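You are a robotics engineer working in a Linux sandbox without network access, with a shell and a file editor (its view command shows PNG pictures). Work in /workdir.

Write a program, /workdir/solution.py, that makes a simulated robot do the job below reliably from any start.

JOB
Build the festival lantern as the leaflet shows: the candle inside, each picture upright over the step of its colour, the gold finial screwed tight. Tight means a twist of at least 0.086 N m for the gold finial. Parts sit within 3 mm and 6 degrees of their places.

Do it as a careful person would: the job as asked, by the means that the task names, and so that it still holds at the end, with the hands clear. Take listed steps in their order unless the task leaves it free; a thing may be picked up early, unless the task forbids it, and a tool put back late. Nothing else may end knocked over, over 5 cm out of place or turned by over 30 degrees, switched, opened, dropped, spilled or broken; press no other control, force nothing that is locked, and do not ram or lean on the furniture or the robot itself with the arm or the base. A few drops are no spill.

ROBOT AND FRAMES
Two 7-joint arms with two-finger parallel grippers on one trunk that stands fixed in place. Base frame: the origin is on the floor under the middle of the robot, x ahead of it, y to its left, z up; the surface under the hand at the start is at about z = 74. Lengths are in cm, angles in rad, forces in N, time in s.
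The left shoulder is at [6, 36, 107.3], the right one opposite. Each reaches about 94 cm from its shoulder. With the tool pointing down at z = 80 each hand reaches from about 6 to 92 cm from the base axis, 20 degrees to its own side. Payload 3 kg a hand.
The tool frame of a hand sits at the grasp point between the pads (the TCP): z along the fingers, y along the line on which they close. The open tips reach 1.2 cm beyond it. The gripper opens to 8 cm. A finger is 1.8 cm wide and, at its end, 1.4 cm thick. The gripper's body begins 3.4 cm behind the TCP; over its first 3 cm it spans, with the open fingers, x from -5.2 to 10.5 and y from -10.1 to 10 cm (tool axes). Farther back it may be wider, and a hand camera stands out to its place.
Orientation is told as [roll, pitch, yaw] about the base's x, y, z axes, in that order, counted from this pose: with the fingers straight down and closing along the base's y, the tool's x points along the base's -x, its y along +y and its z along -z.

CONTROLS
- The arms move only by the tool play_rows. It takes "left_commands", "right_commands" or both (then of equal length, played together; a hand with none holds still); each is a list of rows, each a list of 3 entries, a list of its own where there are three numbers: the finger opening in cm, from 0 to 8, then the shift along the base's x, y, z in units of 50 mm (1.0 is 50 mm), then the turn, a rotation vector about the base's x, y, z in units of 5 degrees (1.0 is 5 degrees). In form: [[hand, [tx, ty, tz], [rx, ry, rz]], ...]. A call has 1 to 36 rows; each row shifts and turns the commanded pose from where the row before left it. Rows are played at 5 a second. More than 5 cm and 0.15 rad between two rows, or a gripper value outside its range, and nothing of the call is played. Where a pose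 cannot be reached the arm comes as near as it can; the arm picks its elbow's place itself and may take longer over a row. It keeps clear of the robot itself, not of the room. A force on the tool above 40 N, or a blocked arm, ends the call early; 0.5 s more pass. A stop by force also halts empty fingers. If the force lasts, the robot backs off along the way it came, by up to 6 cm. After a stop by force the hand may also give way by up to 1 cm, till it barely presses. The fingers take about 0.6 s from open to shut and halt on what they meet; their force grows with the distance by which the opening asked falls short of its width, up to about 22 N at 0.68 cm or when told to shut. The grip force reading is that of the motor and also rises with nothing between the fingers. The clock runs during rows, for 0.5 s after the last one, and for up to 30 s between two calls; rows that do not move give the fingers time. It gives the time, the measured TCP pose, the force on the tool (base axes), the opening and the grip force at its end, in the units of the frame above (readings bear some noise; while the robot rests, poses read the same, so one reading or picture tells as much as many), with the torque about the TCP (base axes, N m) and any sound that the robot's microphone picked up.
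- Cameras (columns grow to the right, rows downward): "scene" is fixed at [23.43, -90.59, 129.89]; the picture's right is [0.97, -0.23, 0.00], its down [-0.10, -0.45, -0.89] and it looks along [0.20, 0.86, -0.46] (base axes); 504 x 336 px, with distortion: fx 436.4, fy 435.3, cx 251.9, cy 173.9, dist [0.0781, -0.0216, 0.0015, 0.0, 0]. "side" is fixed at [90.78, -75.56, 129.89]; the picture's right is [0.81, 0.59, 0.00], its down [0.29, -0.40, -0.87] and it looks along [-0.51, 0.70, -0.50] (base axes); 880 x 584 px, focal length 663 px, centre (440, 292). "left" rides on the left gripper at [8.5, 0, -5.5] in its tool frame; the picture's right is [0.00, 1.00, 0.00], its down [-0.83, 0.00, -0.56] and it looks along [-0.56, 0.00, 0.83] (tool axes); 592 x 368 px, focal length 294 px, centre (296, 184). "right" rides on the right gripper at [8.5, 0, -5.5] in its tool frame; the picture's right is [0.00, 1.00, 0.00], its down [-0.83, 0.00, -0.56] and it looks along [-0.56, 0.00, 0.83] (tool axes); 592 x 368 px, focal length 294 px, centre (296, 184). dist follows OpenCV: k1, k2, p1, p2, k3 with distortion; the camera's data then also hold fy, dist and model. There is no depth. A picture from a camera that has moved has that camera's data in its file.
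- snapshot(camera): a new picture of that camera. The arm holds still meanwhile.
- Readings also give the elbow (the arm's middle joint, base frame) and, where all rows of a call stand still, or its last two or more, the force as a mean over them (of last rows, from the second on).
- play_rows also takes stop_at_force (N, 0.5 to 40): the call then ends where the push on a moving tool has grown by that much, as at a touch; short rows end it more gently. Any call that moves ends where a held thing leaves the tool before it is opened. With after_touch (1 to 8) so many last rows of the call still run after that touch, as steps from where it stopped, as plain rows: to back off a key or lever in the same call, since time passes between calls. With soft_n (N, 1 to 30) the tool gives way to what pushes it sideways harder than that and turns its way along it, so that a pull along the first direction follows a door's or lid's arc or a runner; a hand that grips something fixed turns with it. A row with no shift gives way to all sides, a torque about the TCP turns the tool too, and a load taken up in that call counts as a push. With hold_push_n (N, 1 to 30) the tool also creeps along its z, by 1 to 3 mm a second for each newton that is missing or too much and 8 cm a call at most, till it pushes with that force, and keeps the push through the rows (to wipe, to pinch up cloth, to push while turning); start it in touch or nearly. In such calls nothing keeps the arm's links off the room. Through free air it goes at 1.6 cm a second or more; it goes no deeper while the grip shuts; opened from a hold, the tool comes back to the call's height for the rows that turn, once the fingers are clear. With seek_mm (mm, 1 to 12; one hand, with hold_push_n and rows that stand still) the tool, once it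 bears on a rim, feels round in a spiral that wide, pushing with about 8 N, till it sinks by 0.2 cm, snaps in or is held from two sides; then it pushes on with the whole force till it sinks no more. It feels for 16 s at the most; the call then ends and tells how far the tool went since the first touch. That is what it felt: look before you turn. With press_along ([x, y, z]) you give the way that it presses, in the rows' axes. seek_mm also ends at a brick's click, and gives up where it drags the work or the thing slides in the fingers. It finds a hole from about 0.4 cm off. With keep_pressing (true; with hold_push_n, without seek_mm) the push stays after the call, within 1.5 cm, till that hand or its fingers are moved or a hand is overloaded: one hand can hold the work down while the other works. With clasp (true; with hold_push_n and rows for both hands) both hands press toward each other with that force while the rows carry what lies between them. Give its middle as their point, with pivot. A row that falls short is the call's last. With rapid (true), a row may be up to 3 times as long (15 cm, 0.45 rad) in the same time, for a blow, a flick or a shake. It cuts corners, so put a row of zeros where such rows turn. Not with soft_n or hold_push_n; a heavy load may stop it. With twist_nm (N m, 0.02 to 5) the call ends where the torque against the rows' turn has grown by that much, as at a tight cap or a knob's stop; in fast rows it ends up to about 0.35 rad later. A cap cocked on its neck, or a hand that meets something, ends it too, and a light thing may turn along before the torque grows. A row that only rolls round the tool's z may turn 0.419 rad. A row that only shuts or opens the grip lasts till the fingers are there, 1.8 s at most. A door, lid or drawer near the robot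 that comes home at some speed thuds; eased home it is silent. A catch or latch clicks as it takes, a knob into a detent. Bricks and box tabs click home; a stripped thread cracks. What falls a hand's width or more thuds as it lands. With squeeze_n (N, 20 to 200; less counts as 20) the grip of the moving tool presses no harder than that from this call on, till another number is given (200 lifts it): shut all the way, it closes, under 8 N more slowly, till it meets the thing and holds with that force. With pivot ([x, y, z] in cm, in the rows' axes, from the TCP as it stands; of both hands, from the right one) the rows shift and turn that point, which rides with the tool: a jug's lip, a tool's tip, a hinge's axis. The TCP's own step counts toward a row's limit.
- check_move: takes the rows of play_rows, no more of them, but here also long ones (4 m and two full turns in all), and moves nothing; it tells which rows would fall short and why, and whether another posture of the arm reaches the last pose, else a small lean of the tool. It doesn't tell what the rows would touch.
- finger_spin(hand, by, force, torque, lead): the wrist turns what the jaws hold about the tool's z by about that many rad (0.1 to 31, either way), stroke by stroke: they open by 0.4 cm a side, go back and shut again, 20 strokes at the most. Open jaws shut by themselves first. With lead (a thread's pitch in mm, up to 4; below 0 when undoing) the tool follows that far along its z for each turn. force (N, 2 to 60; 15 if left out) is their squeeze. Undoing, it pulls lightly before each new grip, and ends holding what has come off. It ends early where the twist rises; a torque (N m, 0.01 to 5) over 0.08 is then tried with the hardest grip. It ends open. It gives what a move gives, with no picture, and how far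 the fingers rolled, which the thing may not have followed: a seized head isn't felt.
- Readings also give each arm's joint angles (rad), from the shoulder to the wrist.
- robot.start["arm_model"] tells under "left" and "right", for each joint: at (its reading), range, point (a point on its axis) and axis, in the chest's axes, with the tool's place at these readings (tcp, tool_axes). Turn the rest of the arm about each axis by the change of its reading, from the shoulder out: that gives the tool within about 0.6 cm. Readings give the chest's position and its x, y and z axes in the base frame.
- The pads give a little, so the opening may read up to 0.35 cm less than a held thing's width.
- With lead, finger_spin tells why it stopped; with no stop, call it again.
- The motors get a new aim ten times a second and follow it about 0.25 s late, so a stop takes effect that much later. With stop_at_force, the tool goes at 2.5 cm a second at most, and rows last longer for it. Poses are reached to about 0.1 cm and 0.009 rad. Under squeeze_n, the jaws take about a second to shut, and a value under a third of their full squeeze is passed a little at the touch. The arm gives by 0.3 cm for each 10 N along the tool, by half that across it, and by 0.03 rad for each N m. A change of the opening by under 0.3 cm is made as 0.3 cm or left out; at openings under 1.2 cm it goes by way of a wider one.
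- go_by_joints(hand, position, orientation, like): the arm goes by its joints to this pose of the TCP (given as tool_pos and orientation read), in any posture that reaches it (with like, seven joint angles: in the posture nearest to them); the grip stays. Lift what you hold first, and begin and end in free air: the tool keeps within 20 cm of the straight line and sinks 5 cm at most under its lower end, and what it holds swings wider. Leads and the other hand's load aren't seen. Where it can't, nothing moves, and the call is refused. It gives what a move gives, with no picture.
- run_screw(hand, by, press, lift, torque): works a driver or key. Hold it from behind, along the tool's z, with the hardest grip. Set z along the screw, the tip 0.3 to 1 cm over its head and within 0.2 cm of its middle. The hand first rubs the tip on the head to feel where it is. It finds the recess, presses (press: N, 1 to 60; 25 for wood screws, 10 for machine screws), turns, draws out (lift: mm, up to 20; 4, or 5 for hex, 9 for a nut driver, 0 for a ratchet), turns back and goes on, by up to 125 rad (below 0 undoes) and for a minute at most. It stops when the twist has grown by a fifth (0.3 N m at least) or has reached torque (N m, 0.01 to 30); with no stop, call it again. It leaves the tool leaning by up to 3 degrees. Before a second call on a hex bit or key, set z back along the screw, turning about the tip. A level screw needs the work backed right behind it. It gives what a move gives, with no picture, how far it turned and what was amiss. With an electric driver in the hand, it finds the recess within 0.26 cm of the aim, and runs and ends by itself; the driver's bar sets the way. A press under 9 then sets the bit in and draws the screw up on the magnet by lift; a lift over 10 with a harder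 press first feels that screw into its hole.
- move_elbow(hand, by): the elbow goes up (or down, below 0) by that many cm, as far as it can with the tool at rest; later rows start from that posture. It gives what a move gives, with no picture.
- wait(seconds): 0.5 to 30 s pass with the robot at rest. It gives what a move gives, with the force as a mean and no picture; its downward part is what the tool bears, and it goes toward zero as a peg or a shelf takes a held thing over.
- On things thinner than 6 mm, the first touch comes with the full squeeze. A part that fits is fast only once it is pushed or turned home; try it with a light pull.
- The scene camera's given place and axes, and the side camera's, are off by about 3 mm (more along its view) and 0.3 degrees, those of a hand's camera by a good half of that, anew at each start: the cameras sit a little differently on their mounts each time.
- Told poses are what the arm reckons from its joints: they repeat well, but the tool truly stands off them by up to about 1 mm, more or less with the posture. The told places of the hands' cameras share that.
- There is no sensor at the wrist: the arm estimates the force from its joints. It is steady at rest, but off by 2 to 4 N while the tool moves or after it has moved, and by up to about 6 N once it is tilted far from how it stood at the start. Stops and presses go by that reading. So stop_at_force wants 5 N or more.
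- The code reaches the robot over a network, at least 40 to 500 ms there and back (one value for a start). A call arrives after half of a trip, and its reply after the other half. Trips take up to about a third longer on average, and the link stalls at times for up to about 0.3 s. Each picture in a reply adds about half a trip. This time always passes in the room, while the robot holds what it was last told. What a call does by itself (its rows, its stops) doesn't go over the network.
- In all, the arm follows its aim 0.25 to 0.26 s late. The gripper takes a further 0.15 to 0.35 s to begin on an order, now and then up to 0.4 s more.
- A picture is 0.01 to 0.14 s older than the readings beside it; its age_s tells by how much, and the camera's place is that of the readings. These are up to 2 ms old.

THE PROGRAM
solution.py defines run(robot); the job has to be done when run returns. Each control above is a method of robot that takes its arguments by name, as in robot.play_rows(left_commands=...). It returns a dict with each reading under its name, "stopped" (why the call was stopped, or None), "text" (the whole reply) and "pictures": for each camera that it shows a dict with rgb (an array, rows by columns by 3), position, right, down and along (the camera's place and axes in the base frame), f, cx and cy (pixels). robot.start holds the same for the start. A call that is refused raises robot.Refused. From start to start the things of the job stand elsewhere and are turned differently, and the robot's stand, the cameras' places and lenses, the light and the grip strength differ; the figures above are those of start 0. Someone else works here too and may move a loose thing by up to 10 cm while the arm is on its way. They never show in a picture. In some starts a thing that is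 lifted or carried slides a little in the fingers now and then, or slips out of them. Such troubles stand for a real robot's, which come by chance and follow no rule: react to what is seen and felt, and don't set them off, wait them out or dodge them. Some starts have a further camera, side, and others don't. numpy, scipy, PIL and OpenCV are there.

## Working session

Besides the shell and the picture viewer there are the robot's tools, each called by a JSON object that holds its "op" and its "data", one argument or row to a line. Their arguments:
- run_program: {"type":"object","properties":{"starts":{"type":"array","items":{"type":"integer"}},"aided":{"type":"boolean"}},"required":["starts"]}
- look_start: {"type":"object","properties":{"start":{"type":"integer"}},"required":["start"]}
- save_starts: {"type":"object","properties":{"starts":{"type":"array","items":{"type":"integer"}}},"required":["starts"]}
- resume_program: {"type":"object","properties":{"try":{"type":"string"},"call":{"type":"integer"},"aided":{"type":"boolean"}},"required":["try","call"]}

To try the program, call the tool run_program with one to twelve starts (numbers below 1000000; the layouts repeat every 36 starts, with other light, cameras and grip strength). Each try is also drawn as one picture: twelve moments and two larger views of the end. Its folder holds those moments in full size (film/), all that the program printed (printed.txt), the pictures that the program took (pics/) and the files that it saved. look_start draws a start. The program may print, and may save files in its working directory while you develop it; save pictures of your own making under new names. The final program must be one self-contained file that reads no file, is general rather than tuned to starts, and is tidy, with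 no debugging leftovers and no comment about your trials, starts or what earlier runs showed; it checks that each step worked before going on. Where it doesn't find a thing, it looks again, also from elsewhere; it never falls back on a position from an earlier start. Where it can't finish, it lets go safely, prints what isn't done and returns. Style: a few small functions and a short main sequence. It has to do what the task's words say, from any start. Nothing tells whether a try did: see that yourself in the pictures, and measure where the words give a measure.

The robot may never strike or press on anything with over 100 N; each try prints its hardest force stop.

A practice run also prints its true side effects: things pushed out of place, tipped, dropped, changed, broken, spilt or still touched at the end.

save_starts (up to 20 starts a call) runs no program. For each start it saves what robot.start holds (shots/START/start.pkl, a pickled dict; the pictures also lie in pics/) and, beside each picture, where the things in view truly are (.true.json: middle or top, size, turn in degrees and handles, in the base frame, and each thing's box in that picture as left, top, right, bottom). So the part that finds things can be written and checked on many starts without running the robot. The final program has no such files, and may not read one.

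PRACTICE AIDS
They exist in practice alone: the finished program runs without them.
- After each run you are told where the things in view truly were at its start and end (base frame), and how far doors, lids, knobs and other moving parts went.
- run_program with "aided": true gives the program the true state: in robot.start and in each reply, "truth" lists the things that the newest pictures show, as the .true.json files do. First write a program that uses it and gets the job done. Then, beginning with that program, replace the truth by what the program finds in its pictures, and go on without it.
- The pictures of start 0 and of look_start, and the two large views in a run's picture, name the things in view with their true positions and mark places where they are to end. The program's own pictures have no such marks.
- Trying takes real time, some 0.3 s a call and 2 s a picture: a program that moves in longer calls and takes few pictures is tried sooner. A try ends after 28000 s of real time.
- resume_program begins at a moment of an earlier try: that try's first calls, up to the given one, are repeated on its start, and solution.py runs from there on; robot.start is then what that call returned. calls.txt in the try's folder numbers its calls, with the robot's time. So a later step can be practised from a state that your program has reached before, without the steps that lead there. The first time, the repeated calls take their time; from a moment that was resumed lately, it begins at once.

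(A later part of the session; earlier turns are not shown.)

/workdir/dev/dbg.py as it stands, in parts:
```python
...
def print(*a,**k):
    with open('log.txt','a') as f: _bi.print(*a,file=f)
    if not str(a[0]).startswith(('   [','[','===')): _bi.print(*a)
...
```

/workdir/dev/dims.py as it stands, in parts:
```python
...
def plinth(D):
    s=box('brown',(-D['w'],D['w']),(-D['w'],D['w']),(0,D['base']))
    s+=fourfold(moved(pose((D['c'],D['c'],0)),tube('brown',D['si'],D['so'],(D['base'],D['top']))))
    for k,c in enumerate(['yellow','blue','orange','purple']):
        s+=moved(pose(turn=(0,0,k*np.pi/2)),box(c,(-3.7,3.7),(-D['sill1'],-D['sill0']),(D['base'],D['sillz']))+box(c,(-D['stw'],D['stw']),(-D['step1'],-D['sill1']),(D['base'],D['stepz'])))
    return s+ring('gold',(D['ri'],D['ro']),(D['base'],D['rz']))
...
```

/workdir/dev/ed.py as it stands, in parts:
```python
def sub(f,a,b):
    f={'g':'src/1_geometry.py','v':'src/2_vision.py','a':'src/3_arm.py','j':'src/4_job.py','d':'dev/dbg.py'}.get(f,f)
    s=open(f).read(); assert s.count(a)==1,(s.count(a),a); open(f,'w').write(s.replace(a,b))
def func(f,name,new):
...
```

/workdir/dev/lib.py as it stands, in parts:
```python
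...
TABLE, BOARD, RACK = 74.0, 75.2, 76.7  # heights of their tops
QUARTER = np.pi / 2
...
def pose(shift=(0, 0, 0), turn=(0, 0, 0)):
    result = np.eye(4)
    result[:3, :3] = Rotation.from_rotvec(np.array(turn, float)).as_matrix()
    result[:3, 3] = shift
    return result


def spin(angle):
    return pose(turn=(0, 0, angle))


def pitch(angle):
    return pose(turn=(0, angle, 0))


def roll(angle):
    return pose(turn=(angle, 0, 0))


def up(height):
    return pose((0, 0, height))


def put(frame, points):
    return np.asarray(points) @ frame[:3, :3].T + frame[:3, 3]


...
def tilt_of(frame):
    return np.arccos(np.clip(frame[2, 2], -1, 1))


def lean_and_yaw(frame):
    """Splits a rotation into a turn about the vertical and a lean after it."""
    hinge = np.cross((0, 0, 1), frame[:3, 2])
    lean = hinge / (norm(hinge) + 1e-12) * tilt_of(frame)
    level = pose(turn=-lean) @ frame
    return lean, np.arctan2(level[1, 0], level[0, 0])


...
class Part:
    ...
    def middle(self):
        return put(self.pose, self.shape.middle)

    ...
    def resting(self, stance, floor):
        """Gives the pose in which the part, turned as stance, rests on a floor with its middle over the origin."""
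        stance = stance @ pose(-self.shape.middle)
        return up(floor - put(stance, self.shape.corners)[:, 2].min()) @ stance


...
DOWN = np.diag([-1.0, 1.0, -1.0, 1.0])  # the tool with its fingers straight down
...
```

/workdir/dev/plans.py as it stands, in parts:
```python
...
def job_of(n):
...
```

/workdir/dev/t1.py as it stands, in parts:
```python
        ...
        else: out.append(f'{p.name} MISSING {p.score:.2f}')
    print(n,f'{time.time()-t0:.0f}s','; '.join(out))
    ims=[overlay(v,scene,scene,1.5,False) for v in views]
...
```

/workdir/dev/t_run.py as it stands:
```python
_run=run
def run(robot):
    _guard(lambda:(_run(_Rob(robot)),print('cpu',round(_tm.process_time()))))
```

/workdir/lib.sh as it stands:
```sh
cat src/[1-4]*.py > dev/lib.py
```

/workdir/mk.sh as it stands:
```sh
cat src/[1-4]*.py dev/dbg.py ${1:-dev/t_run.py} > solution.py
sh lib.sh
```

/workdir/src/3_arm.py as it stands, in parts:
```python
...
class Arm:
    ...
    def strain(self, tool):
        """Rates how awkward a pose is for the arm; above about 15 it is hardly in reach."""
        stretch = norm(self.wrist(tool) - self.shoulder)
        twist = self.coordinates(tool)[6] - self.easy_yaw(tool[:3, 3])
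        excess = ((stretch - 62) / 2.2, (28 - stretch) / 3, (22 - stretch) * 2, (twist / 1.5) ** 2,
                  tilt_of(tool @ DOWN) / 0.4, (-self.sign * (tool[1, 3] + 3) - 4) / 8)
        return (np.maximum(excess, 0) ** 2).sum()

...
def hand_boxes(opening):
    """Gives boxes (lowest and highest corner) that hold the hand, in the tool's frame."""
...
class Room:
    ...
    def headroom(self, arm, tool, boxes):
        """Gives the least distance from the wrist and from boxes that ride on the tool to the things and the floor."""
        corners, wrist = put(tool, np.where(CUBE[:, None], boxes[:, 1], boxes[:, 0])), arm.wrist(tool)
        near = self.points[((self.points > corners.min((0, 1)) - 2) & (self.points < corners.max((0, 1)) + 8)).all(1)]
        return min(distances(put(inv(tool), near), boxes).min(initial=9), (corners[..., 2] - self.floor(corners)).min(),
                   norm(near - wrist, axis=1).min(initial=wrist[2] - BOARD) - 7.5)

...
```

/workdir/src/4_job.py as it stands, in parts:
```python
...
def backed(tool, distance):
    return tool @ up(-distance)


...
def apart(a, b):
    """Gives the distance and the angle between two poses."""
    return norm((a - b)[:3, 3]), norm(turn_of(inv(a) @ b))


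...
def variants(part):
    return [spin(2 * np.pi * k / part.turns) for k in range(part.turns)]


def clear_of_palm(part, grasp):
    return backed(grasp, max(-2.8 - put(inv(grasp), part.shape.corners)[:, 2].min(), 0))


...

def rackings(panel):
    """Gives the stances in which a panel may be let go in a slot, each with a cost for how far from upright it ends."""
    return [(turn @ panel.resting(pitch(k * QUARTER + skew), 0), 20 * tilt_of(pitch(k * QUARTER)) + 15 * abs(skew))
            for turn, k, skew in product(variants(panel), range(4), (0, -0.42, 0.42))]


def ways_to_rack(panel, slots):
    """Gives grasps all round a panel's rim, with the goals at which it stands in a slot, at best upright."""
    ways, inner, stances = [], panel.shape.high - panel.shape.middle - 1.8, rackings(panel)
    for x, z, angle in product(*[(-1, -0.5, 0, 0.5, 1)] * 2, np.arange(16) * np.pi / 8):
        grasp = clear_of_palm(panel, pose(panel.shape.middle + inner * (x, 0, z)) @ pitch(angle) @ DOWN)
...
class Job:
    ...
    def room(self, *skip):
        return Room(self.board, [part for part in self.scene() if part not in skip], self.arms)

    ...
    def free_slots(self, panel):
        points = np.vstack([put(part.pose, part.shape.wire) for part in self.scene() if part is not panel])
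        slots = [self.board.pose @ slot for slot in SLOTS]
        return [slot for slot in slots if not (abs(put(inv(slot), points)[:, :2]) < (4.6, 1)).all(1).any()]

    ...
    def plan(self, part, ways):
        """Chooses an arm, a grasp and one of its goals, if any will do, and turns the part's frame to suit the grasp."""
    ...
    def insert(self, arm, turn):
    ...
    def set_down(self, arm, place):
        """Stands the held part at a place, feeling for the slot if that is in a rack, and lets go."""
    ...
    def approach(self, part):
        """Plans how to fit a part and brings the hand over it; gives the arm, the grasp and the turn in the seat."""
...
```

```bash
cd /workdir && cat dev/fake.py dev/simu.py dev/landed.py dev/lg.sh dev/ed.py dev/t_c.py dev/t_res.py dev/hd.py
```

```text
from off import *
class Fake:
    Refused=KeyError
    def __init__(s,n=7): s.start=pickle.load(open(f'shots/{n}/start.pkl','rb'))
    def check_move(s,**k): return {'text':''}
def job_at(run,ck,n=7):
    j=Job(Fake(n)); c=pickle.load(open(glob.glob(f'runs/{run}*')[0]+f'/ck{ck:04d}.pkl','rb'))
    for p,(a,b,st) in zip([j.plinth]+j.parts,c['poses']): p.pose,p.seated,p.home=a,b,st
    for a,x in zip(j.arms,c['corr']): a.correction=x
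    j.board.pose=c.get('board')
    j.park=lambda but=None:None
    return j
# kinematic stand-in for the robot: catches code errors and shows plans. simu.py START [part_index x y yaw tilt]...
import sys,glob,json,pickle,os,time
import numpy as np
src=''.join(open(f).read() for f in sorted(glob.glob('src/[1-4]*.py')))+open('dev/dbg.py').read()+open(os.environ.get('T','dev/t_run.py')).read()
exec(compile(src,'all','exec'))
RGB=dict(red=(200,40,35),orange=(235,130,30),gold=(215,170,50),yellow=(235,220,50),blue=(40,90,190),purple=(130,60,190),cream=(235,235,195),brown=(45,40,38),green=(80,130,106),grey=(150,150,155),finger=(30,30,30))
class Sim:
    class Refused(Exception): pass
    def __init__(s,n):
        s.start=pickle.load(open(f'shots/{n}/start.pkl','rb')); s.r={k:v for k,v in s.start.items() if k not in('pictures','arm_model')}
        th={}
        for f in glob.glob(f'shots/{n}/pics/*.true.json'):
            d=json.load(open(f))
            for t in d['things'] if isinstance(d,dict) else d:
                if 'centre' in t: th[t['name'],tuple(t['centre'])]=t
        th=list(th.values()); s.board,s.plinth,s.parts=make_kit(); s.all=[s.plinth]+s.parts
        for p in s.all:
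            key={'top frame':'frame'}.get(p.name,p.name).replace(' panel',' picture'); t=[t for t in th if key in t['name']][0]; th.remove(t)
            p.pose=pose(t['centre'])@spin(np.radians(t['yaw']))@roll(np.radians(t['tilt']))@pose(-p.shape.middle)
        y=s.parts[8].pose@inv(SLOTS[0]); b=dict(centre=list(y[:3,3]),yaw=np.degrees(lean_and_yaw(y)[1])-90)
        s.board.pose=pose(b['centre'][:2]+[BOARD])@spin(np.radians(b['yaw']+90)); s.fixed=[s.board]
        s.T={h:Arm(s,h).tool() for h in('left','right')}; s.gap=dict(left=8,right=8); s.held=dict(left=None,right=None); s.drop=None
    def reply(s,**k):
        for h,T in s.T.items():
            s.r[h+'_tool_pos']=T[:3,3].tolist(); s.r[h+'_orientation']=Rotation.from_matrix((T@DOWN)[:3,:3]).as_euler('xyz').tolist(); s.r[h+'_finger_gap']=s.gap[h]
            a=_job.arms[h=='right']; s.r[h+'_elbow']=((a.shoulder+a.wrist(T))/2+(0,0,25)).tolist()
        return dict(s.r,**{'stopped':None,'text':'',**k})
    def check_move(s,**k): return s.reply()
    def wait(s,**k): return s.reply()
    def go_by_joints(s,**k): return s.reply()
    def finger_spin(s,**k): s.parts[-1].pose=s.plinth.pose@s.parts[-1].seat; return s.reply(stopped='the twist rose')
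    def play_rows(s,left_commands=None,right_commands=None,**k):
        for h,rows in(('left',left_commands),('right',right_commands)):
            for g,t,r in rows or []:
                assert norm(t)<=1 and norm(r)<=1.72,(t,r)
                T=s.T[h]; s.T[h]=T=pose(T[:3,3]+5*np.array(t),np.radians(5*np.array(r)))@pose((0,0,0),turn_of(T))
                if s.held[h]:
                    p,H=s.held[h]; p.pose=T@H
                    if g>s.gap[h]+.1: s.held[h]=None; s.gap[h]=g; s.rest(p)
                    elif s.drop and s.drop[0] is p and T[2,3]>p.grip+BOARD+3: p.pose=s.drop[1]; s.drop=None; s.held[h]=None; s.gap[h]=0
                else:
                    s.gap[h]=g
                    for p in s.parts if g==0 else []:
                        q=put(inv(p.pose)@T,np.mgrid[-.8:.9:.4,-3:3:.05,-.8:1.1:.3].reshape(3,-1).T); ins=np.any([(q@pl[:,:3].T+pl[:,3]).max(1)<0 for pl in p.shape.planes],axis=0)
                        y=put(inv(T)@p.pose,q[ins])[:,1]
                        if len(y) and y.min()<.3 and y.max()>-.3 and np.ptp(y)<5.5: s.gap[h]=max(np.ptp(y),.3); s.held[h]=p,inv(T)@p.pose; break
        return s.reply()
    def rest(s,p):
        lean,yaw=lean_and_yaw(p.pose)
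        if p.name=='post' and norm(lean)>2.5: p.pose=p.pose@p.ends[1]; lean,yaw=lean_and_yaw(p.pose)
        for q in s.parts:
            seat=s.plinth.pose@q.seat
            if q.name==p.name and apart(seat,p.pose)[0]<1.2: p.pose=min((up(p.thread)@seat@t for t in variants(p)),key=lambda f:apart(f,p.pose)[1]); return
        stance=spin(yaw) if norm(lean)<.7 else pose(turn=turn_of(p.pose))
        if p.middle()[2]<84: p.pose=pose(p.middle()*(1,1,0))@p.resting(stance,BOARD)
    def snapshot(s,camera):
        C=s.T[camera]@MOUNT; v,u=np.mgrid[:368,:592]; rays=np.stack([(u-295.5)/294,(v-183.5)/294,np.ones(u.shape)],-1).astype('f')
        depth=np.full(u.shape,1e9); im=np.full((368,592,3),170.)
        hand=Part('',Shape(finger_solids(s.gap[camera])),pose=s.T[camera])
        for p in s.all+s.fixed+[hand]:
            F=inv(C)@p.pose
            for (col,c),pl in zip(p.shape.solids,p.shape.planes):
                q=put(F,c); px=q[:,:2]/np.maximum(q[:,2:],.1)*294+(295.5,183.5); (a,b),(e,f)=np.int32(px.min(0).clip(0,600)),np.int32(px.max(0).clip(0,600))+2
                R=rays[b:f,a:e]
                if not R.size or q[:,2].max()<0: continue
                n=pl[:,:3]@F[:3,:3].T; rate=R@n.T+1e-9; t=-(pl[:,3]-n@F[:3,3])/rate
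                en=np.where(rate<0,t,-1e9); k=en.argmax(2); en=en.max(2); hit=(en<np.where(rate>0,t,1e9).min(2))&(en>0)&(en<depth[b:f,a:e])
                depth[b:f,a:e][hit]=en[hit]; im[b:f,a:e][hit]=(np.array(RGB[col])*(.72+.28*(n@C[:3,:3].T@(.35,.5,.8)))[:,None])[k[hit]]
        th=[dict(name={'top frame':'frame'}.get(p.name,p.name).replace(' panel',' picture'),centre=p.middle(),yaw=np.degrees(lean_and_yaw(p.pose)[1]),tilt=round(np.degrees(tilt_of(p.pose)))) for p in s.all]
        return s.reply(truth=th,pictures={camera:dict(rgb=np.uint8(cv2.GaussianBlur(im,(0,0),.6)),position=C[:3,3],right=C[:3,0],down=C[:3,1],along=C[:3,2],f=294,cx=296,cy=184)})
if __name__=='__main__':
    sim=Sim(int(sys.argv[1])); Arm.calibrate=lambda a:None; TRIES=3; _catch=KeyboardInterrupt
    if len(sys.argv)>2:
        i,x,y,yaw,tilt=map(float,sys.argv[2:7]); p=sim.parts[int(i)]; sim.drop=p,pose((x,y,0))@p.resting(spin(yaw)@roll(tilt),BOARD)
    d=f'runs/sim{os.environ.get("S","")}'; os.system(f'rm -rf {d}; mkdir -p {d}'); os.chdir(d)
    run(sim)
    print('off seat:',[(p.name,round(e,2)) for p in sim.parts if (e:=min(norm(put(sim.plinth.pose@q.seat,q.shape.middle)-p.middle()) for q in sim.parts if q.name==p.name))>.1])
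import sys,glob,re,pickle,numpy as np
for d in sorted(glob.glob('runs/04[2-8]*'))+sorted(sum((glob.glob(f'runs/{a}*') for a in sys.argv[1:]),[])):
    try: L=open(d+'/log.txt').read()
    except: continue
    for m in re.finditer(r'=== drop (\w+) panel call (\d+)|\[(\d+)\] install SETBACK the (\w+) panel left',L):
        col=m[1] or m[4]; n=int(m[2] or m[3]); got=None; B=None
        for f in sorted(glob.glob(d+'/v*.pkl')):
            k=int(f[-8:-4])
            if n<k<n+25:
                th=pickle.load(open(f,'rb'))[0].get('truth') or []
                th=th.get('things',[]) if isinstance(th,dict) else th
                for t in th:
                    if col in t['name'] and 'picture' in t['name'] and got is None: got=t
                    if 'board' in t['name']: B=t
        if got and B: print(d[5:],col,'real' if m[4] else '',np.round(np.subtract(got['centre'],B['centre']),1),'tilt',got['tilt'],'yaw',got['yaw'],'board',B['centre'][0])
        else: print(d[5:],col,'unseen')
# lg.sh run from to: the gist of a log
python - "$@" <<'P'
import sys,re,glob
f=sorted(glob.glob(f'runs/{sys.argv[1]}'))[0]+'/log.txt'; a,b=int(sys.argv[2]),int(sys.argv[3]); n=0
for l in open(f):
    m=re.match(r'\s*(?:\[|=== checkpoint )(\d+)',l); n=int(m[1]) if m else n
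    if not a<=n<=b or re.search(r'\] fit |swing|install SETBACK|shift SETBACK|^Setback|search (lantern|top|large|small|finial)|line_up off|find_grooves|checkpoint \d+ survey',l): continue
    m=re.search(r'search .* err \[(.*?)\] yaw (\S+) tilt ([\d.]+)/(\d+)',l)
    if m and max(abs(float(x)) for x in m[1].split())<.35 and abs(float(m[3])-float(m[4]))<2.5 and (len(sys.argv)<5 or sys.argv[4] not in l): continue
    l=re.sub(r'(\d\.\d)\d+',r'\1',re.sub(r' +',' ',l.strip())).replace(' panel','').replace('the force on the tool changed by as much as was asked; the','').replace('stopped in ','')
    print(re.sub(r' board \[.*?\]| posts \[.*?\]','',l)[:170])
P
def sub(f,a,b):
    f={'g':'src/1_geometry.py','v':'src/2_vision.py','a':'src/3_arm.py','j':'src/4_job.py','d':'dev/dbg.py'}.get(f,f)
    s=open(f).read(); assert s.count(a)==1,(s.count(a),a); open(f,'w').write(s.replace(a,b))
def func(f,name,new):
    import re
    f={'g':'src/1_geometry.py','v':'src/2_vision.py','a':'src/3_arm.py','j':'src/4_job.py','d':'dev/dbg.py'}.get(f,f)
    L=open(f).read().split('\n'); i=[k for k,l in enumerate(L) if re.match(rf'\s*def {name}\(',l)]; assert len(i)==1,(name,i); i=i[0]
    ind=len(L[i])-len(L[i].lstrip()); j=i+1
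    while j<len(L) and (not L[j].strip() or len(L[j])-len(L[j].lstrip())>ind): j+=1
    while not L[j-1].strip(): j-=1
    L[i:j]=new.strip('\n').split('\n') if new.strip() else []
    open(f,'w').write('\n'.join(L))
# drops each panel once on its way, and lets the job recover; ends before the frame
def _dropper(job,most=4,seed=0):
    class Done(Exception): pass
    install,insert=job.install,job.insert; dropped=set(p for p in job.parts if p.home is not None and not p.seated); fails=Counter()
    def inst(part):
        if part.covers or (part.thin and part not in dropped and len(dropped)>=most): raise Done
        try: install(part); print(f'=== installed {part.name}') if part.thin else 0
        except Setback: fails[part]+=1; print(f'=== gave up {part.name}') if fails[part]==4 else 0; raise
    def ins(arm,turn):
        part=arm.load
        if part.thin and part not in dropped:
            dropped.add(part); fails[part]-=1; rnd=np.random.default_rng(seed+len(dropped)+int(abs(job.plinth.pose[0,3])*100))
            rows=arm.rows([arm.tool(),*job.route(arm,up(part.depth+HOVER)@job.seat_of(part)@pose((0,-4,.4))@turn@inv(arm.hold))],3)
            k=min(int(rnd.integers(2,9)),len(rows)-2); arm.load=None
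            arm.play(rows[:k-1]+[[1.5,*r[1:]] for r in rows[k-1:k+2]]); arm.grip(0); part.pose=arm.tool()@arm.hold; print(f'=== drop {part.name} call {_N[0]} row {k}',arm.read('tool_pos')); _ckpt('dropped')
            raise Setback('dropped')
        insert(arm,turn)
    def due():
        loose=[p for p in job.parts if not p.seated and fails[p]<4]
        return sorted((p for p in loose if p.step==loose[0].step),key=lambda p:job.tried[p]//2)
    job.install,job.insert,job.due=inst,ins,due
    def go():
        with suppress(Done):
            for _ in range(24):
                if job.attempt(job.carry_on): break
        job.attempt(job.park)
    _guard(go)
def run(robot):
    _dropper(_resume(robot),most=1)
_run=run
def run(robot):
    global Job
    job=_resume(robot); job.get_ready=lambda:None; Job=lambda r:job
    _guard(lambda:_run(robot))
def _resume(robot):
    import base64
    open('ck.pkl','wb').write(base64.b64decode(_CK))
    r=_Rob(robot); r.start=dict(robot.start); r.start.update({k:v for k,v in robot.wait(seconds=0.5).items() if k!='pictures'})
    if 'arm_model' not in r.start: r.start['arm_model']=_pk.loads(base64.b64decode(_AM))
    job=Job(r); _load(job,'ck.pkl'); _N[0]+=1; return job
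```

```bash
cd /workdir && sh mk.sh && cat > dev/mp.py <<'E'
# mp.py part_index n seed: logic-level stand-in; which remedies bring a flat panel back?
from fake import *
import plans
def mock(j,seq):
    j.route=lambda a,g:(g,g); j.locate=lambda *a:True; j.inspect=lambda p:None; j.travel=j.reach=lambda a,g:setattr(a,'at_',g); j.measure_lantern=lambda *a:None
    def lift(a,p,g): a.load,a.grasp,a.hold=p,g,inv(g); p.home=p.pose if p.home is None else p.home
    def put_(a,place):
        p=a.load; a.load=None
        if p.thin:
            t=tilt_of(place); st=min(((s,c) for s,c in rackings(p) if c%(20*QUARTER)<1e-6),key=lambda s:apart(j.board.pose@s[0],place)[1])[0]
            place=pose(put(place,p.shape.middle)*(1,1,0)+(0,0,BOARD))@spin(lean_and_yaw(j.board.pose)[1])@st
            seq.append(f'rack{np.degrees(t):.0f}')
        else: seq.append(p.name.split()[-1])
        p.pose=place
    j.pick=j.lift=lift; j.set_down=put_
    for a in j.arms:
        a.move=lambda *x,**k:True; a.trace=lambda *x:seq.append('scoop') or True; a.look=lambda a=a:type('V',(),dict(tool=up(-2.9)@a.at_))
        a.drag=lambda *t:seq.append(f'drag{norm((t[-1]-t[0])[:3,3]):.0f}')
def case(L,i,rnd):
    j=plans.job_of(L); part=j.parts[i]
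    for p in j.parts[:i]: p.pose=j.plinth.pose@p.seat; p.seated=True
    a,b=part.middle(),put(j.plinth.pose@part.seat,(0,0,0)); room=j.room(part); part.home=part.pose
    for _ in range(300):
        xy=(a+(b-a)*rnd.random()**2*.7)[:2]+rnd.normal(0,5,2)
        part.pose=pose((*xy,0))@part.resting(spin(rnd.random()*6.28)@roll(QUARTER*rnd.choice([-1,1])),BOARD)
        q=put(inv(j.board.pose),part.middle()); w=put(inv(part.pose),room.points[room.points[:,2]>BOARD+.05]*(1,1,0)+(0,0,BOARD))
        if abs(q[0])<16 and abs(q[1])<36 and not (abs(w-part.shape.middle)[:,::2]<(4.4,5.25)).all(1).any() and abs(put(inv(j.plinth.pose),part.middle())[:2]).max()>8: return j,part,q
    return None,None,None
if __name__=='__main__':
  i,N,seed=map(int,sys.argv[1:4]); rnd=np.random.default_rng(seed); bad=n=0
  while n<N:
    L=int(rnd.choice([k for k in range(36) if k!=34])); j,part,q=case(L,i,rnd)
    if not j: continue
    n+=1; seq=[]; mock(j,seq); t0=time.time(); yaw=np.degrees(np.arctan2(part.pose[1,2],part.pose[0,2]))
    try: j.approach(part); r='ok'
    except Setback as e: r='FAIL '+str(e)[:20]; bad+=1
    print(n,r,seq,'L',L,'bx',j.board.pose[0,3].round(),'at',q[:2].round(0),f'top {yaw:.0f}','end',put(inv(j.board.pose),part.middle())[:2].round(0),'plinth',put(inv(j.board.pose),j.plinth.middle())[:2].round(0),f'{time.time()-t0:.0f}s',flush=True)
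  print(part.name,bad,'of',N)
E
(OMP_NUM_THREADS=1 timeout 500 python dev/mp.py 5 10 1 > /tmp/a.txt 2>&1 &  OMP_NUM_THREADS=1 timeout 500 python dev/mp.py 7 10 2 > /tmp/b.txt 2>&1; wait); cat /tmp/a.txt /tmp/b.txt
```

```text
1 ok ['roof', 'drag20', 'scoop', 'rack0'] L 16 bx 53.0 at [  4. -15.] top -76 end [-10. -33.] plinth [4. 2.] 17s
2 FAIL the purple panel can ['drag8', 'scoop', 'rack114', 'rack114', 'rack114', 'rack90', 'rack114', 'rack90', 'rack114'] L 18 bx 51.0 at [-7.  4.] top -92 end [-10. -33.] plinth [6. 0.] 29s
3 ok ['roof', 'drag19', 'scoop', 'rack114', 'rack24'] L 24 bx 52.0 at [  1. -16.] top -24 end [-10. -33.] plinth [ 9. -2.] 17s
4 ok ['roof', 'drag15', 'scoop', 'rack0'] L 23 bx 52.0 at [ -0. -20.] top -90 end [-10. -33.] plinth [ 6. -0.] 15s
5 ok ['scoop', 'rack0'] L 7 bx 46.0 at [ -1. -33.] top -73 end [-10. -33.] plinth [6. 0.] 4s
6 FAIL the purple panel can ['drag8', 'scoop', 'rack114', 'rack114', 'rack114', 'rack90', 'rack114', 'rack90', 'rack114'] L 7 bx 46.0 at [ -0. -27.] top 110 end [-10. -33.] plinth [6. 0.] 29s
7 FAIL no hand can take the ['finial'] L 18 bx 51.0 at [ -4. -11.] top 163 end [ -4. -11.] plinth [6. 0.] 13s
8 ok ['drag16', 'drag5', 'scoop', 'rack114', 'rack24'] L 24 bx 52.0 at [  1. -14.] top -24 end [-10. -33.] plinth [ 9. -2.] 20s
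9 FAIL no slot can take the ['scoop'] L 1 bx 42.0 at [-15.  -8.] top -79 end [-15.  -8.] plinth [-2. -4.] 4s
10 ok ['drag3', 'drag12', 'roof', 'drag2', 'scoop', 'rack0'] L 2 bx 62.0 at [ -0. -19.] top -140 end [-10. -33.] plinth [ 3. -4.] 26s
purple panel 4 of 10
1 ok ['drag5', 'scoop', 'rack90'] L 29 bx 41.0 at [-11.  -7.] top -71 end [-10. -27.] plinth [6. 0.] 13s
2 FAIL the blue panel canno ['scoop', 'rack114', 'rack90', 'rack90', 'rack90', 'rack90', 'rack90', 'rack90', 'rack90'] L 35 bx 48.0 at [-14.  -9.] top -21 end [-10. -33.] plinth [ 2. -2.] 16s
3 FAIL no hand can take the [] L 24 bx 52.0 at [ -2. -13.] top -56 end [ -2. -13.] plinth [ 9. -2.] 8s
4 ok ['drag4', 'scoop', 'rack0'] L 6 bx 42.0 at [-10. -11.] top 175 end [-10. -22.] plinth [ 6. -2.] 12s
5 ok ['drag7', 'scoop', 'rack24'] L 8 bx 62.0 at [-9. -7.] top -91 end [-10. -22.] plinth [ 8. -1.] 13s
6 ok ['roof', 'drag20', 'drag3', 'scoop', 'rack24'] L 25 bx 62.0 at [  2. -13.] top 173 end [-10. -22.] plinth [6. 0.] 22s
7 ok ['roof', 'drag11', 'scoop', 'rack0'] L 2 bx 62.0 at [ -1. -24.] top -105 end [-10. -33.] plinth [ 3. -4.] 16s
8 ok ['drag11', 'scoop', 'rack0'] L 20 bx 42.0 at [-6. -4.] top 179 end [-10. -22.] plinth [ 8. -2.] 14s
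9 FAIL the blue panel canno ['roof', 'drag20', 'scoop', 'rack114', 'rack90', 'rack90', 'rack90', 'rack90', 'rack90'] L 16 bx 53.0 at [  5. -15.] top 120 end [-10. -33.] plinth [4. 2.] 27s
10 FAIL the blue panel canno ['finial', 'drag11', 'scoop', 'rack180', 'rack90', 'rack90', 'rack90', 'rack90', 'rack90'] L 20 bx 42.0 at [ -5. -11.] top -11 end [-10. -33.] plinth [ 8. -2.] 32s
blue panel 4 of 10
```

```bash
cd /workdir && cat > dev/x.py <<'E'
from mp import *
for L in map(int,sys.argv[1:]):
  for i in (5,8):
    for ang in (1,-1,2):
        j=plans.job_of(L); part=j.parts[i]
        for p in j.parts[:i]: p.pose=j.plinth.pose@p.seat; p.seated=True
        part.home=part.pose; part.pose=j.free_slots(part)[-1]@part.resting(pitch(ang*QUARTER),0)
        seq=[]; mock(j,seq); t0=time.time()
        try: j.approach(part); r='ok'
        except Setback as e: r='FAIL'
        print(L,j.board.pose[:2,3].round(),i,ang,r,seq,f'{time.time()-t0:.0f}s',flush=True)
E
python - <<'E'
import sys; sys.path.insert(0,'dev')
from ed import *
sub('j',"20 * tilt_of(pitch(k * QUARTER)) + 15 * abs(skew))","50 * min(k, 4 - k) + 15 * abs(skew))")
sub('dev/mp.py',"c%(20*QUARTER)<1e-6","c%50<1e-6")
E
sh lib.sh; (OMP_NUM_THREADS=1 timeout 500 python dev/x.py 18 7 20 > /tmp/a.txt 2>&1 &  OMP_NUM_THREADS=1 timeout 500 python dev/x.py 35 16 2 > /tmp/b.txt 2>&1; wait); cat /tmp/a.txt /tmp/b.txt
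```

```text
18 [51. -0.] 5 1 ok ['rack24'] 1s
18 [51. -0.] 5 -1 FAIL ['rack114', 'rack90', 'rack114', 'rack90', 'rack114', 'rack114', 'rack90', 'rack114'] 25s
18 [51. -0.] 5 2 ok ['rack114', 'rack24'] 4s
18 [51. -0.] 8 1 ok ['rack0'] 1s
18 [51. -0.] 8 -1 ok ['rack24'] 1s
18 [51. -0.] 8 2 ok ['rack90', 'rack24'] 4s
7 [46.  3.] 5 1 ok ['rack0'] 1s
7 [46.  3.] 5 -1 FAIL ['rack114', 'rack90', 'rack114', 'rack90', 'rack114', 'rack114', 'rack90', 'rack114'] 26s
7 [46.  3.] 5 2 FAIL ['rack114', 'rack114', 'rack90', 'rack114', 'rack90', 'rack114', 'rack90', 'rack114'] 26s
7 [46.  3.] 8 1 ok ['rack0'] 1s
7 [46.  3.] 8 -1 ok ['rack24'] 1s
7 [46.  3.] 8 2 ok ['rack90', 'rack0'] 4s
20 [42. -1.] 5 1 ok ['rack0'] 3s
20 [42. -1.] 5 -1 FAIL ['rack114', 'rack114', 'rack114', 'rack114', 'rack114', 'rack114', 'rack114', 'rack114'] 25s
20 [42. -1.] 5 2 FAIL ['rack114', 'rack114', 'rack114', 'rack114', 'rack114', 'rack114', 'rack114', 'rack114'] 24s
20 [42. -1.] 8 1 ok ['rack0'] 1s
20 [42. -1.] 8 -1 FAIL ['rack90', 'rack90', 'rack90', 'rack90', 'rack90', 'rack90', 'rack90', 'rack90'] 15s
20 [42. -1.] 8 2 ok ['rack90', 'rack0'] 4s
35 [48. -1.] 5 1 ok ['rack0'] 1s
35 [48. -1.] 5 -1 FAIL ['rack114', 'rack90', 'rack114', 'rack90', 'rack114', 'rack114', 'rack90', 'rack114'] 25s
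35 [48. -1.] 5 2 FAIL ['rack114', 'rack114', 'rack90', 'rack114', 'rack90', 'rack114', 'rack90', 'rack114'] 25s
35 [48. -1.] 8 1 ok ['rack0'] 1s
35 [48. -1.] 8 -1 ok ['rack24'] 1s
35 [48. -1.] 8 2 ok ['rack90', 'rack24'] 4s
16 [53. -2.] 5 1 ok ['rack24'] 1s
16 [53. -2.] 5 -1 FAIL ['rack114', 'rack114', 'rack114', 'rack114', 'rack114', 'rack114', 'rack114', 'rack114'] 22s
16 [53. -2.] 5 2 ok ['rack114', 'rack24'] 3s
16 [53. -2.] 8 1 ok ['rack0'] 1s
16 [53. -2.] 8 -1 ok ['rack24'] 1s
16 [53. -2.] 8 2 ok ['rack90', 'rack0'] 5s
2 [62. -0.] 5 1 ok ['rack24'] 3s
2 [62. -0.] 5 -1 ok ['rack0'] 3s
2 [62. -0.] 5 2 ok ['rack114', 'rack0'] 6s
2 [62. -0.] 8 1 ok ['rack0'] 1s
2 [62. -0.] 8 -1 ok ['rack24'] 2s
2 [62. -0.] 8 2 ok ['rack90', 'rack24'] 3s
```

```bash
cd /workdir && python - <<'E'
import sys; sys.path.insert(0,'dev')
from ed import *
func('j','ways_to_rack','''
def ways_to_rack(panel, slots):
    """Gives grasps all round a panel's rim, with the goals at which it stands in a slot, at best upright."""
    ways, half, stances = [], panel.shape.high - panel.shape.middle, rackings(panel)
    for x, z, angle, inset in product(*[(-1, -0.5, 0, 0.5, 1)] * 2, np.arange(16) * np.pi / 8, (1.8, 0.9)):
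        grasp = clear_of_palm(panel, pose(panel.shape.middle + (half - inset) * (x, 0, z)) @ pitch(angle) @ DOWN)
        depth = (half - abs(grasp[:3, 3] - panel.shape.middle))[::2].min()
        if max(abs(x), abs(z)) == 1 and 0.8 < depth < 1.9:
            ways += [(grasp, [slot @ stance for slot in slots], cost + 12 * (1.8 - depth))
                     for stance, cost in stances if tilt_of(stance @ grasp @ DOWN) < 0.9]
    return ways
''')
E
sh lib.sh; (OMP_NUM_THREADS=1 timeout 500 python dev/x.py 18 7 20 > /tmp/a.txt 2>&1 &  OMP_NUM_THREADS=1 timeout 500 python dev/x.py 35 16 1 > /tmp/b.txt 2>&1; wait); cat /tmp/a.txt /tmp/b.txt | grep -v " 1 ok"
```

```text
18 [51. -0.] 5 -1 FAIL ['rack90', 'rack90', 'rack90', 'rack90', 'rack114', 'rack90', 'rack90', 'rack90'] 38s
18 [51. -0.] 5 2 ok ['rack114', 'rack24'] 7s
18 [51. -0.] 8 -1 ok ['rack24'] 2s
18 [51. -0.] 8 2 ok ['rack90', 'rack24'] 6s
7 [46.  3.] 5 -1 FAIL ['rack90', 'rack90', 'rack114', 'rack90', 'rack90', 'rack90', 'rack90', 'rack114'] 42s
7 [46.  3.] 5 2 FAIL ['rack114', 'rack90', 'rack90', 'rack114', 'rack90', 'rack90', 'rack90', 'rack90'] 38s
7 [46.  3.] 8 -1 ok ['rack24'] 2s
7 [46.  3.] 8 2 ok ['rack90', 'rack0'] 7s
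20 [42. -1.] 5 -1 FAIL ['rack90', 'rack114', 'rack90', 'rack114', 'rack90', 'rack90', 'rack114', 'rack114'] 40s
20 [42. -1.] 5 2 FAIL ['rack114', 'rack90', 'rack114', 'rack90', 'rack114', 'rack90', 'rack90', 'rack114'] 39s
20 [42. -1.] 8 -1 ok ['rack24'] 3s
20 [42. -1.] 8 2 ok ['rack90', 'rack0'] 6s
35 [48. -1.] 5 -1 FAIL ['rack90', 'rack90', 'rack114', 'rack90', 'rack90', 'rack90', 'rack90', 'rack114'] 38s
35 [48. -1.] 5 2 FAIL ['rack114', 'rack90', 'rack90', 'rack114', 'rack90', 'rack90', 'rack90', 'rack90'] 42s
35 [48. -1.] 8 -1 ok ['rack24'] 2s
35 [48. -1.] 8 2 ok ['rack90', 'rack24'] 6s
16 [53. -2.] 5 -1 FAIL ['rack90', 'rack90', 'rack90', 'rack90', 'rack90', 'rack114', 'rack90', 'rack90'] 33s
16 [53. -2.] 5 2 ok ['rack114', 'rack24'] 6s
16 [53. -2.] 8 -1 ok ['rack24'] 2s
16 [53. -2.] 8 2 ok ['rack90', 'rack0'] 7s
1 [42. -2.] 5 -1 FAIL ['rack90', 'rack114', 'rack90', 'rack90', 'rack114', 'rack90', 'rack90', 'rack90'] 38s
1 [42. -2.] 5 2 FAIL ['rack114', 'rack90', 'rack114', 'rack90', 'rack90', 'rack114', 'rack90', 'rack90'] 38s
1 [42. -2.] 8 -1 ok ['rack24'] 2s
1 [42. -2.] 8 2 ok ['rack90', 'rack24'] 5s
```

```bash
cd /workdir && cat > dev/y.py <<'E'
from mp import *
np.set_printoptions(precision=2,suppress=True)
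j=plans.job_of(18); i=5; part=j.parts[i]
for p in j.parts[:i]: p.pose=j.plinth.pose@p.seat; p.seated=True
slot=j.free_slots(part)[-1]; part.pose=slot@part.resting(pitch(-QUARTER),0); room=j.room(part); arm=j.arms[1]; B=hand_boxes(2.3); n=0
for g,goals,c in sorted(ways_to_rack(part,[slot]),key=lambda w:w[2]):
    t,v=part.pose@g,goals[0]@g
    if c<45 and tilt_of(t@DOWN)<.9 and goals[0][1,1]>0:
        print(g[:3,3],round(c),'take',t[:3,2],round(arm.strain(t)),round(arm.strain(backed(t,8))),round(room.headroom(arm,t,B),1),'give',v[:3,2],round(arm.strain(v)),round(room.headroom(arm,v,B),1),t[:3,0]); n+=1
        if n>24: break
E
python dev/y.py
```

```text
[2.6 0.  8.7] 0 take [ 0.71  0.   -0.71] 32 440 0.3 give [-0.71  0.   -0.71] 4 0.9 [-0.71  0.   -0.71]
[2.18 0.   8.76] 1 take [ 0.71  0.   -0.71] 27 413 0.0 give [-0.71  0.   -0.71] 4 0.6 [-0.71  0.   -0.71]
[2.51 0.   7.74] 5 take [ 0.38  0.   -0.92] 41 289 0.0 give [-0.69  0.   -0.73] 4 0.7 [-0.92  0.   -0.38]
[1.77 0.   9.17] 6 take [ 0.71  0.   -0.71] 25 402 0.0 give [-0.71  0.   -0.71] 4 0.6 [-0.71  0.   -0.71]
[2.6 0.  8.7] 6 take [ 0.71  0.   -0.71] 32 440 0.3 give [-0.36  0.   -0.93] 1 1.7 [-0.71  0.   -0.71]
[2.6 0.  8.7] 6 take [ 0.38  0.   -0.92] 65 358 0.0 give [-0.69  0.   -0.73] 4 1.2 [-0.92  0.   -0.38]
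[2.64 0.   7.42] 7 take [ 0.38  0.   -0.92] 36 269 0.0 give [-0.69  0.   -0.73] 4 0.7 [-0.92  0.   -0.38]
[2.18 0.   8.76] 7 take [ 0.71  0.   -0.71] 27 413 0.0 give [-0.36  0.   -0.93] 1 1.7 [-0.71  0.   -0.71]
[3.27 0.   7.67] 8 take [ 0.71  0.   -0.71] 30 439 0.0 give [-0.71  0.   -0.71] 4 0.6 [-0.71  0.   -0.71]
[3.27 0.   7.67] 8 take [ 0.71  0.   -0.71] 30 439 0.0 give [-0.71  0.   -0.71] 4 0.6 [-0.71  0.   -0.71]
[3.28 0.   7.66] 8 take [ 0.71  0.   -0.71] 30 439 0.0 give [-0.71  0.   -0.71] 4 0.6 [-0.71  0.   -0.71]
[1.55 0.   9.4 ] 8 take [ 0.71  0.   -0.71] 24 396 0.0 give [-0.71  0.   -0.71] 4 0.6 [-0.71  0.   -0.71]
[2.03 0.   8.89] 9 take [ 0.38  0.   -0.92] 61 365 0.0 give [-0.69  0.   -0.73] 4 0.7 [-0.92  0.   -0.38]
[2.8  0.   7.06] 9 take [ 0.38  0.   -0.92] 30 247 0.0 give [-0.69  0.   -0.73] 4 0.7 [-0.92  0.   -0.38]
[2.   0.   8.99] 10 take [ 0.38  0.   -0.92] 63 371 0.0 give [-0.69  0.   -0.73] 4 0.7 [-0.92  0.   -0.38]
[1.75 0.   9.6 ] 11 take [ 0.71  0.   -0.71] 29 418 0.3 give [-0.71  0.   -0.71] 4 0.9 [-0.71  0.   -0.71]
[3.5 0.  9.6] 11 take [ 0.71  0.   -0.71] 64 549 1.5 give [-0.71  0.   -0.71] 4 1.6 [-0.71  0.   -0.71]
[3.51 0.   7.43] 11 take [ 0.71  0.   -0.71] 31 444 0.0 give [-0.71  0.   -0.71] 4 0.6 [-0.71  0.   -0.71]
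[1.77 0.   9.17] 12 take [ 0.71  0.   -0.71] 25 402 0.0 give [-0.36  0.   -0.93] 1 1.8 [-0.71  0.   -0.71]
[3.25 0.   5.95] 14 take [ 0.38  0.   -0.92] 17 186 0.0 give [-0.69  0.   -0.73] 4 0.7 [-0.92  0.   -0.38]
[3.27 0.   7.67] 14 take [ 0.71  0.   -0.71] 30 439 0.0 give [-0.36  0.   -0.93] 1 1.6 [-0.71  0.   -0.71]
[3.27 0.   7.67] 14 take [ 0.71  0.   -0.71] 30 439 0.0 give [-0.36  0.   -0.93] 1 1.6 [-0.71  0.   -0.71]
[3.28 0.   5.88] 14 take [ 0.38  0.   -0.92] 16 182 0.0 give [-0.69  0.   -0.73] 4 0.7 [-0.92  0.   -0.38]
[3.28 0.   7.66] 14 take [ 0.71  0.   -0.71] 30 439 0.0 give [-0.36  0.   -0.93] 1 1.6 [-0.71  0.   -0.71]
[1.55 0.   9.4 ] 15 take [ 0.71  0.   -0.71] 24 396 0.0 give [-0.36  0.   -0.93] 1 1.8 [-0.71  0.   -0.71]
```

```bash
cd /workdir && python - <<'E'
import sys; sys.path.insert(0,'dev')
from ed import *
func('j','rackings','''
def rackings(panel):
    """Gives the stances in which a panel may be let go in a slot, each with a cost for how it ends.

    Next best to upright is with its top away from the robot, since a hand can stand it up from there.
    """
    ends = [turn @ pitch(k * QUARTER) for turn, k in product(variants(panel), range(4))]
    return [(panel.resting(end @ pitch(skew), 0), 30 * tilt_of(end) - 15 * end[0, 2] + 15 * abs(skew))
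            for end, skew in product(ends, (0, -0.42, 0.42))]
''')
sub('dev/mp.py',"((s,c) for s,c in rackings(p) if c%50<1e-6)","rackings(p)[::3]")
E
sh lib.sh; (OMP_NUM_THREADS=1 timeout 500 python dev/x.py 18 7 20 > /tmp/a.txt 2>&1 &  OMP_NUM_THREADS=1 timeout 500 python dev/x.py 35 16 1 > /tmp/b.txt 2>&1; wait); cat /tmp/a.txt /tmp/b.txt | grep -v " 1 ok"
```

```text
18 [51. -0.] 5 -1 ok ['rack90', 'rack24'] 4s
18 [51. -0.] 5 2 ok ['rack114', 'rack24'] 5s
18 [51. -0.] 8 -1 ok ['rack24'] 2s
18 [51. -0.] 8 2 ok ['rack114', 'rack0'] 4s
7 [46.  3.] 5 -1 ok ['rack114', 'rack0'] 5s
7 [46.  3.] 5 2 ok ['rack114', 'rack0'] 5s
7 [46.  3.] 8 -1 ok ['rack24'] 2s
7 [46.  3.] 8 2 ok ['rack114', 'rack24'] 4s
20 [42. -1.] 5 -1 ok ['rack114', 'rack0'] 6s
20 [42. -1.] 5 2 ok ['rack114', 'rack114', 'rack0'] 9s
20 [42. -1.] 8 -1 ok ['rack24'] 3s
20 [42. -1.] 8 2 ok ['rack114', 'rack24'] 4s
35 [48. -1.] 5 -1 ok ['rack114', 'rack0'] 5s
35 [48. -1.] 5 2 ok ['rack114', 'rack0'] 5s
35 [48. -1.] 8 -1 ok ['rack24'] 2s
35 [48. -1.] 8 2 FAIL ['rack114', 'rack90', 'rack90', 'rack90', 'rack90', 'rack90', 'rack90', 'rack90'] 16s
16 [53. -2.] 5 -1 ok ['rack90', 'rack24'] 4s
16 [53. -2.] 5 2 ok ['rack114', 'rack24'] 5s
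16 [53. -2.] 8 -1 ok ['rack24'] 2s
16 [53. -2.] 8 2 ok ['rack114', 'rack0'] 4s
1 [42. -2.] 5 -1 ok ['rack114', 'rack0'] 6s
1 [42. -2.] 5 2 ok ['rack114', 'rack114', 'rack0'] 10s
1 [42. -2.] 8 -1 ok ['rack24'] 3s
1 [42. -2.] 8 2 FAIL ['rack114', 'rack90', 'rack90', 'rack90', 'rack90', 'rack90', 'rack90', 'rack90'] 16s
```

```bash
cd /workdir && sed -i 's/30 \* tilt_of(end) - 15 \* end\[0, 2\]/60 * tilt_of(end) - 25 * end[0, 2]/' src/4_job.py && sh lib.sh; (OMP_NUM_THREADS=1 timeout 500 python dev/x.py 35 20 > /tmp/a.txt 2>&1 &  OMP_NUM_THREADS=1 timeout 500 python dev/x.py 1 29 > /tmp/b.txt 2>&1; wait); cat /tmp/a.txt /tmp/b.txt | grep -v " 1 ok"
```

```text
35 [48. -1.] 5 -1 ok ['rack114', 'rack0'] 5s
35 [48. -1.] 5 2 ok ['rack114', 'rack0'] 5s
35 [48. -1.] 8 -1 ok ['rack24'] 2s
35 [48. -1.] 8 2 FAIL ['rack114', 'rack90', 'rack90', 'rack90', 'rack90', 'rack90', 'rack90', 'rack90'] 16s
20 [42. -1.] 5 -1 ok ['rack114', 'rack0'] 6s
20 [42. -1.] 5 2 ok ['rack114', 'rack114', 'rack0'] 9s
20 [42. -1.] 8 -1 ok ['rack24'] 4s
20 [42. -1.] 8 2 ok ['rack114', 'rack24'] 4s
1 [42. -2.] 5 -1 ok ['rack114', 'rack0'] 6s
1 [42. -2.] 5 2 ok ['rack114', 'rack0'] 6s
1 [42. -2.] 8 -1 ok ['rack24'] 3s
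1 [42. -2.] 8 2 FAIL ['rack114', 'rack90', 'rack90', 'rack90', 'rack90', 'rack90', 'rack90', 'rack90'] 17s
29 [41. -4.] 5 -1 ok ['rack114', 'rack0'] 5s
29 [41. -4.] 5 2 ok ['rack114', 'rack114', 'rack0'] 9s
29 [41. -4.] 8 -1 ok ['rack114', 'rack24'] 5s
29 [41. -4.] 8 2 ok ['rack114', 'rack24'] 5s
```

```bash
cd /workdir && cat > dev/y.py <<'E'
from mp import *
np.set_printoptions(precision=2,suppress=True)
j=plans.job_of(35); i=8; part=j.parts[i]
for p in j.parts[:i]: p.pose=j.plinth.pose@p.seat; p.seated=True
part.home=part.pose; part.pose=j.free_slots(part)[-1]@part.resting(pitch(2*QUARTER),0); seq=[]; mock(j,seq)
for _ in range(4):
    a,g,goal=j.plan(part,ways_to_rack(part,j.free_slots(part))); print(a.side,(part.pose@g)[:3,2],(goal@g)[:3,2],a.strain(part.pose@g),a.strain(goal@g))
    j.lift(a,part,g); j.set_down(a,goal); print(seq[-1],put(inv(j.board.pose),part.middle()),part.pose[:3,2],part.pose[:3,1])
E
python dev/y.py
```

```text
right [-0.92  0.   -0.38] [-0.03  0.   -1.  ] 8.774634855541114 0.6241487502346011
rack114 [-10.   -16.     4.45] [1. 0. 0.] [0. 1. 0.]
right [ 0.  0. -1.] [ 0.  0. -1.] 0.6060542624723398 0.6060542624723398
rack90 [-10.   -16.     4.45] [1. 0. 0.] [0. 1. 0.]
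right [ 0.  0. -1.] [ 0.  0. -1.] 0.8207841331148267 0.8185378818858893
rack90 [-10.   -16.     4.45] [1. 0. 0.] [0. 1. 0.]
right [ 0.  0. -1.] [ 0.  0. -1.] 0.6060542624723398 0.6060542624723398
rack90 [-10.   -16.     4.45] [1. 0. 0.] [0. 1. 0.]
```

```bash
cd /workdir && python - <<'E'
import sys; sys.path.insert(0,'dev')
from ed import *
func('j','ways_to_rack','''
def ways_to_rack(panel, slots):
    """Gives grasps all round a panel's rim, with the goals at which it stands in a slot, at best upright."""
    ways, half = [], panel.shape.high - panel.shape.middle
    others = [slot for slot in slots if norm(slot[:2, 3] - panel.middle()[:2]) > 2]
    stances = [(stance, slots if stance[:3, 2] @ panel.pose[:3, 2] < 0.85 else others, cost)
               for stance, cost in rackings(panel)]
    for x, z, angle, inset in product(*[(-1, -0.5, 0, 0.5, 1)] * 2, np.arange(16) * np.pi / 8, (1.8, 0.9)):
        grasp = clear_of_palm(panel, pose(panel.shape.middle + (half - inset) * (x, 0, z)) @ pitch(angle) @ DOWN)
        depth = (half - abs(grasp[:3, 3] - panel.shape.middle))[::2].min()
        if max(abs(x), abs(z)) == 1 and 0.8 < depth < 1.9:
            ways += [(grasp, [slot @ stance for slot in places], cost + 12 * (1.8 - depth))
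                     for stance, places, cost in stances if tilt_of(stance @ grasp @ DOWN) < 0.9]
    return ways
''')
E
sh lib.sh; python dev/y.py | head -6;  (OMP_NUM_THREADS=1 timeout 540 python dev/mp.py 5 20 1 > /tmp/a.txt 2>&1 &  OMP_NUM_THREADS=1 timeout 540 python dev/mp.py 7 20 2 > /tmp/b.txt 2>&1; wait); cat /tmp/a.txt /tmp/b.txt | grep -v "^[0-9]* ok"; cat /tmp/a.txt /tmp/b.txt | grep -c "^[0-9]* ok"
```

```text
right [-0.92  0.   -0.38] [-0.03  0.   -1.  ] 8.774634855541114 0.6241487502346011
rack114 [-10.   -16.     4.45] [1. 0. 0.] [0. 1. 0.]
right [ 0.  0. -1.] [ 0.  0. -1.] 0.6060542624723398 0.9550718629869054
rack90 [-10.   -21.6    4.45] [1. 0. 0.] [0. 1. 0.]
right [-0.71 -0.   -0.71] [-0.71  0.   -0.71] 6.984903443756217 3.9555075500706853
rack0 [-10.  -32.8   5.3] [0. 0. 1.] [0. 1. 0.]
7 FAIL no hand can take the ['finial'] L 18 bx 51.0 at [ -4. -11.] top 163 end [ -4. -11.] plinth [6. 0.] 18s
9 FAIL no slot can take the ['scoop'] L 1 bx 42.0 at [-15.  -8.] top -79 end [-15.  -8.] plinth [-2. -4.] 7s
19 FAIL no slot can take the ['drag8', 'scoop'] L 29 bx 41.0 at [-8. -2.] top 120 end [-15.  -3.] plinth [6. 0.] 19s
purple panel 3 of 20
3 FAIL no hand can take the [] L 24 bx 52.0 at [ -2. -13.] top -56 end [ -2. -13.] plinth [ 9. -2.] 10s
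blue panel 1 of 20
36
```

```bash
cd /workdir && (OMP_NUM_THREADS=1 S=a timeout 560 python dev/simu.py 8 5 55 -8 0.5 1.5708 > /tmp/a.txt 2>&1 & OMP_NUM_THREADS=1 S=b timeout 560 python dev/simu.py 29 > /tmp/b.txt 2>&1; wait); tail -5 /tmp/a.txt /tmp/b.txt; grep -h "scoop\|drag\|SETBACK\|make_room\|CRASH" runs/sima/log.txt runs/simb/log.txt | cut -c1-150 | head -20
```

```text
[133] line_up SETBACK the purple panel left the fingers
[133] install SETBACK the purple panel left the fingers
[154] drag True to [-15.411  -5.057   0.15 ]
[162] scooping length 8.8 slope 0.00 across [-0.878 -0.478] bite 0.93
[167] lift SETBACK the fingers missed the purple panel
[167] scoop SETBACK the fingers missed the purple panel
[167] retrieve SETBACK the fingers missed the purple panel
[167] install SETBACK the fingers missed the purple panel
[211] scooping length 8.8 slope 0.00 across [-0.878 -0.479] bite 0.93
[216] lift SETBACK the fingers missed the purple panel
[216] scoop SETBACK the fingers missed the purple panel
[216] retrieve SETBACK the fingers missed the purple panel
[216] install SETBACK the fingers missed the purple paneltail: option used in invalid context -- 5
```

```bash
cd /workdir && tail -n 4 /tmp/b.txt; grep "plan\|===" runs/simb/log.txt | head -8 | cut -c1-140; sh mk.sh dev/t_b.py
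```

```text
The lantern is built and the finial is tight.
cpu 52
off seat: []
=== checkpoint 12 survey
[13] plan candle: right take [25.5 21.3 78. ] lean 7 yaw 16 strain 8.4 give [47.2 -4.2 80. ] lean 7 yaw 61 strain 0.1
=== checkpoint 37 candle
[39] plan post: left take [31.9 10.  86.7] lean 0 yaw -90 strain 0.0 give [42.3 -9.3 88.6] lean 0 yaw -89 strain 0.1
=== checkpoint 59 post
[60] plan post: left take [31.8 16.  86.7] lean 0 yaw -87 strain 1.9 give [52.3 -9.1 88.6] lean 0 yaw -89 strain 0.1
=== checkpoint 82 post
[83] plan post: left take [31.5 28.  86.9] lean 15 yaw 1 strain 3.0 give [52.1  0.9 88.8] lean 15 yaw -89 strain 0.4
```

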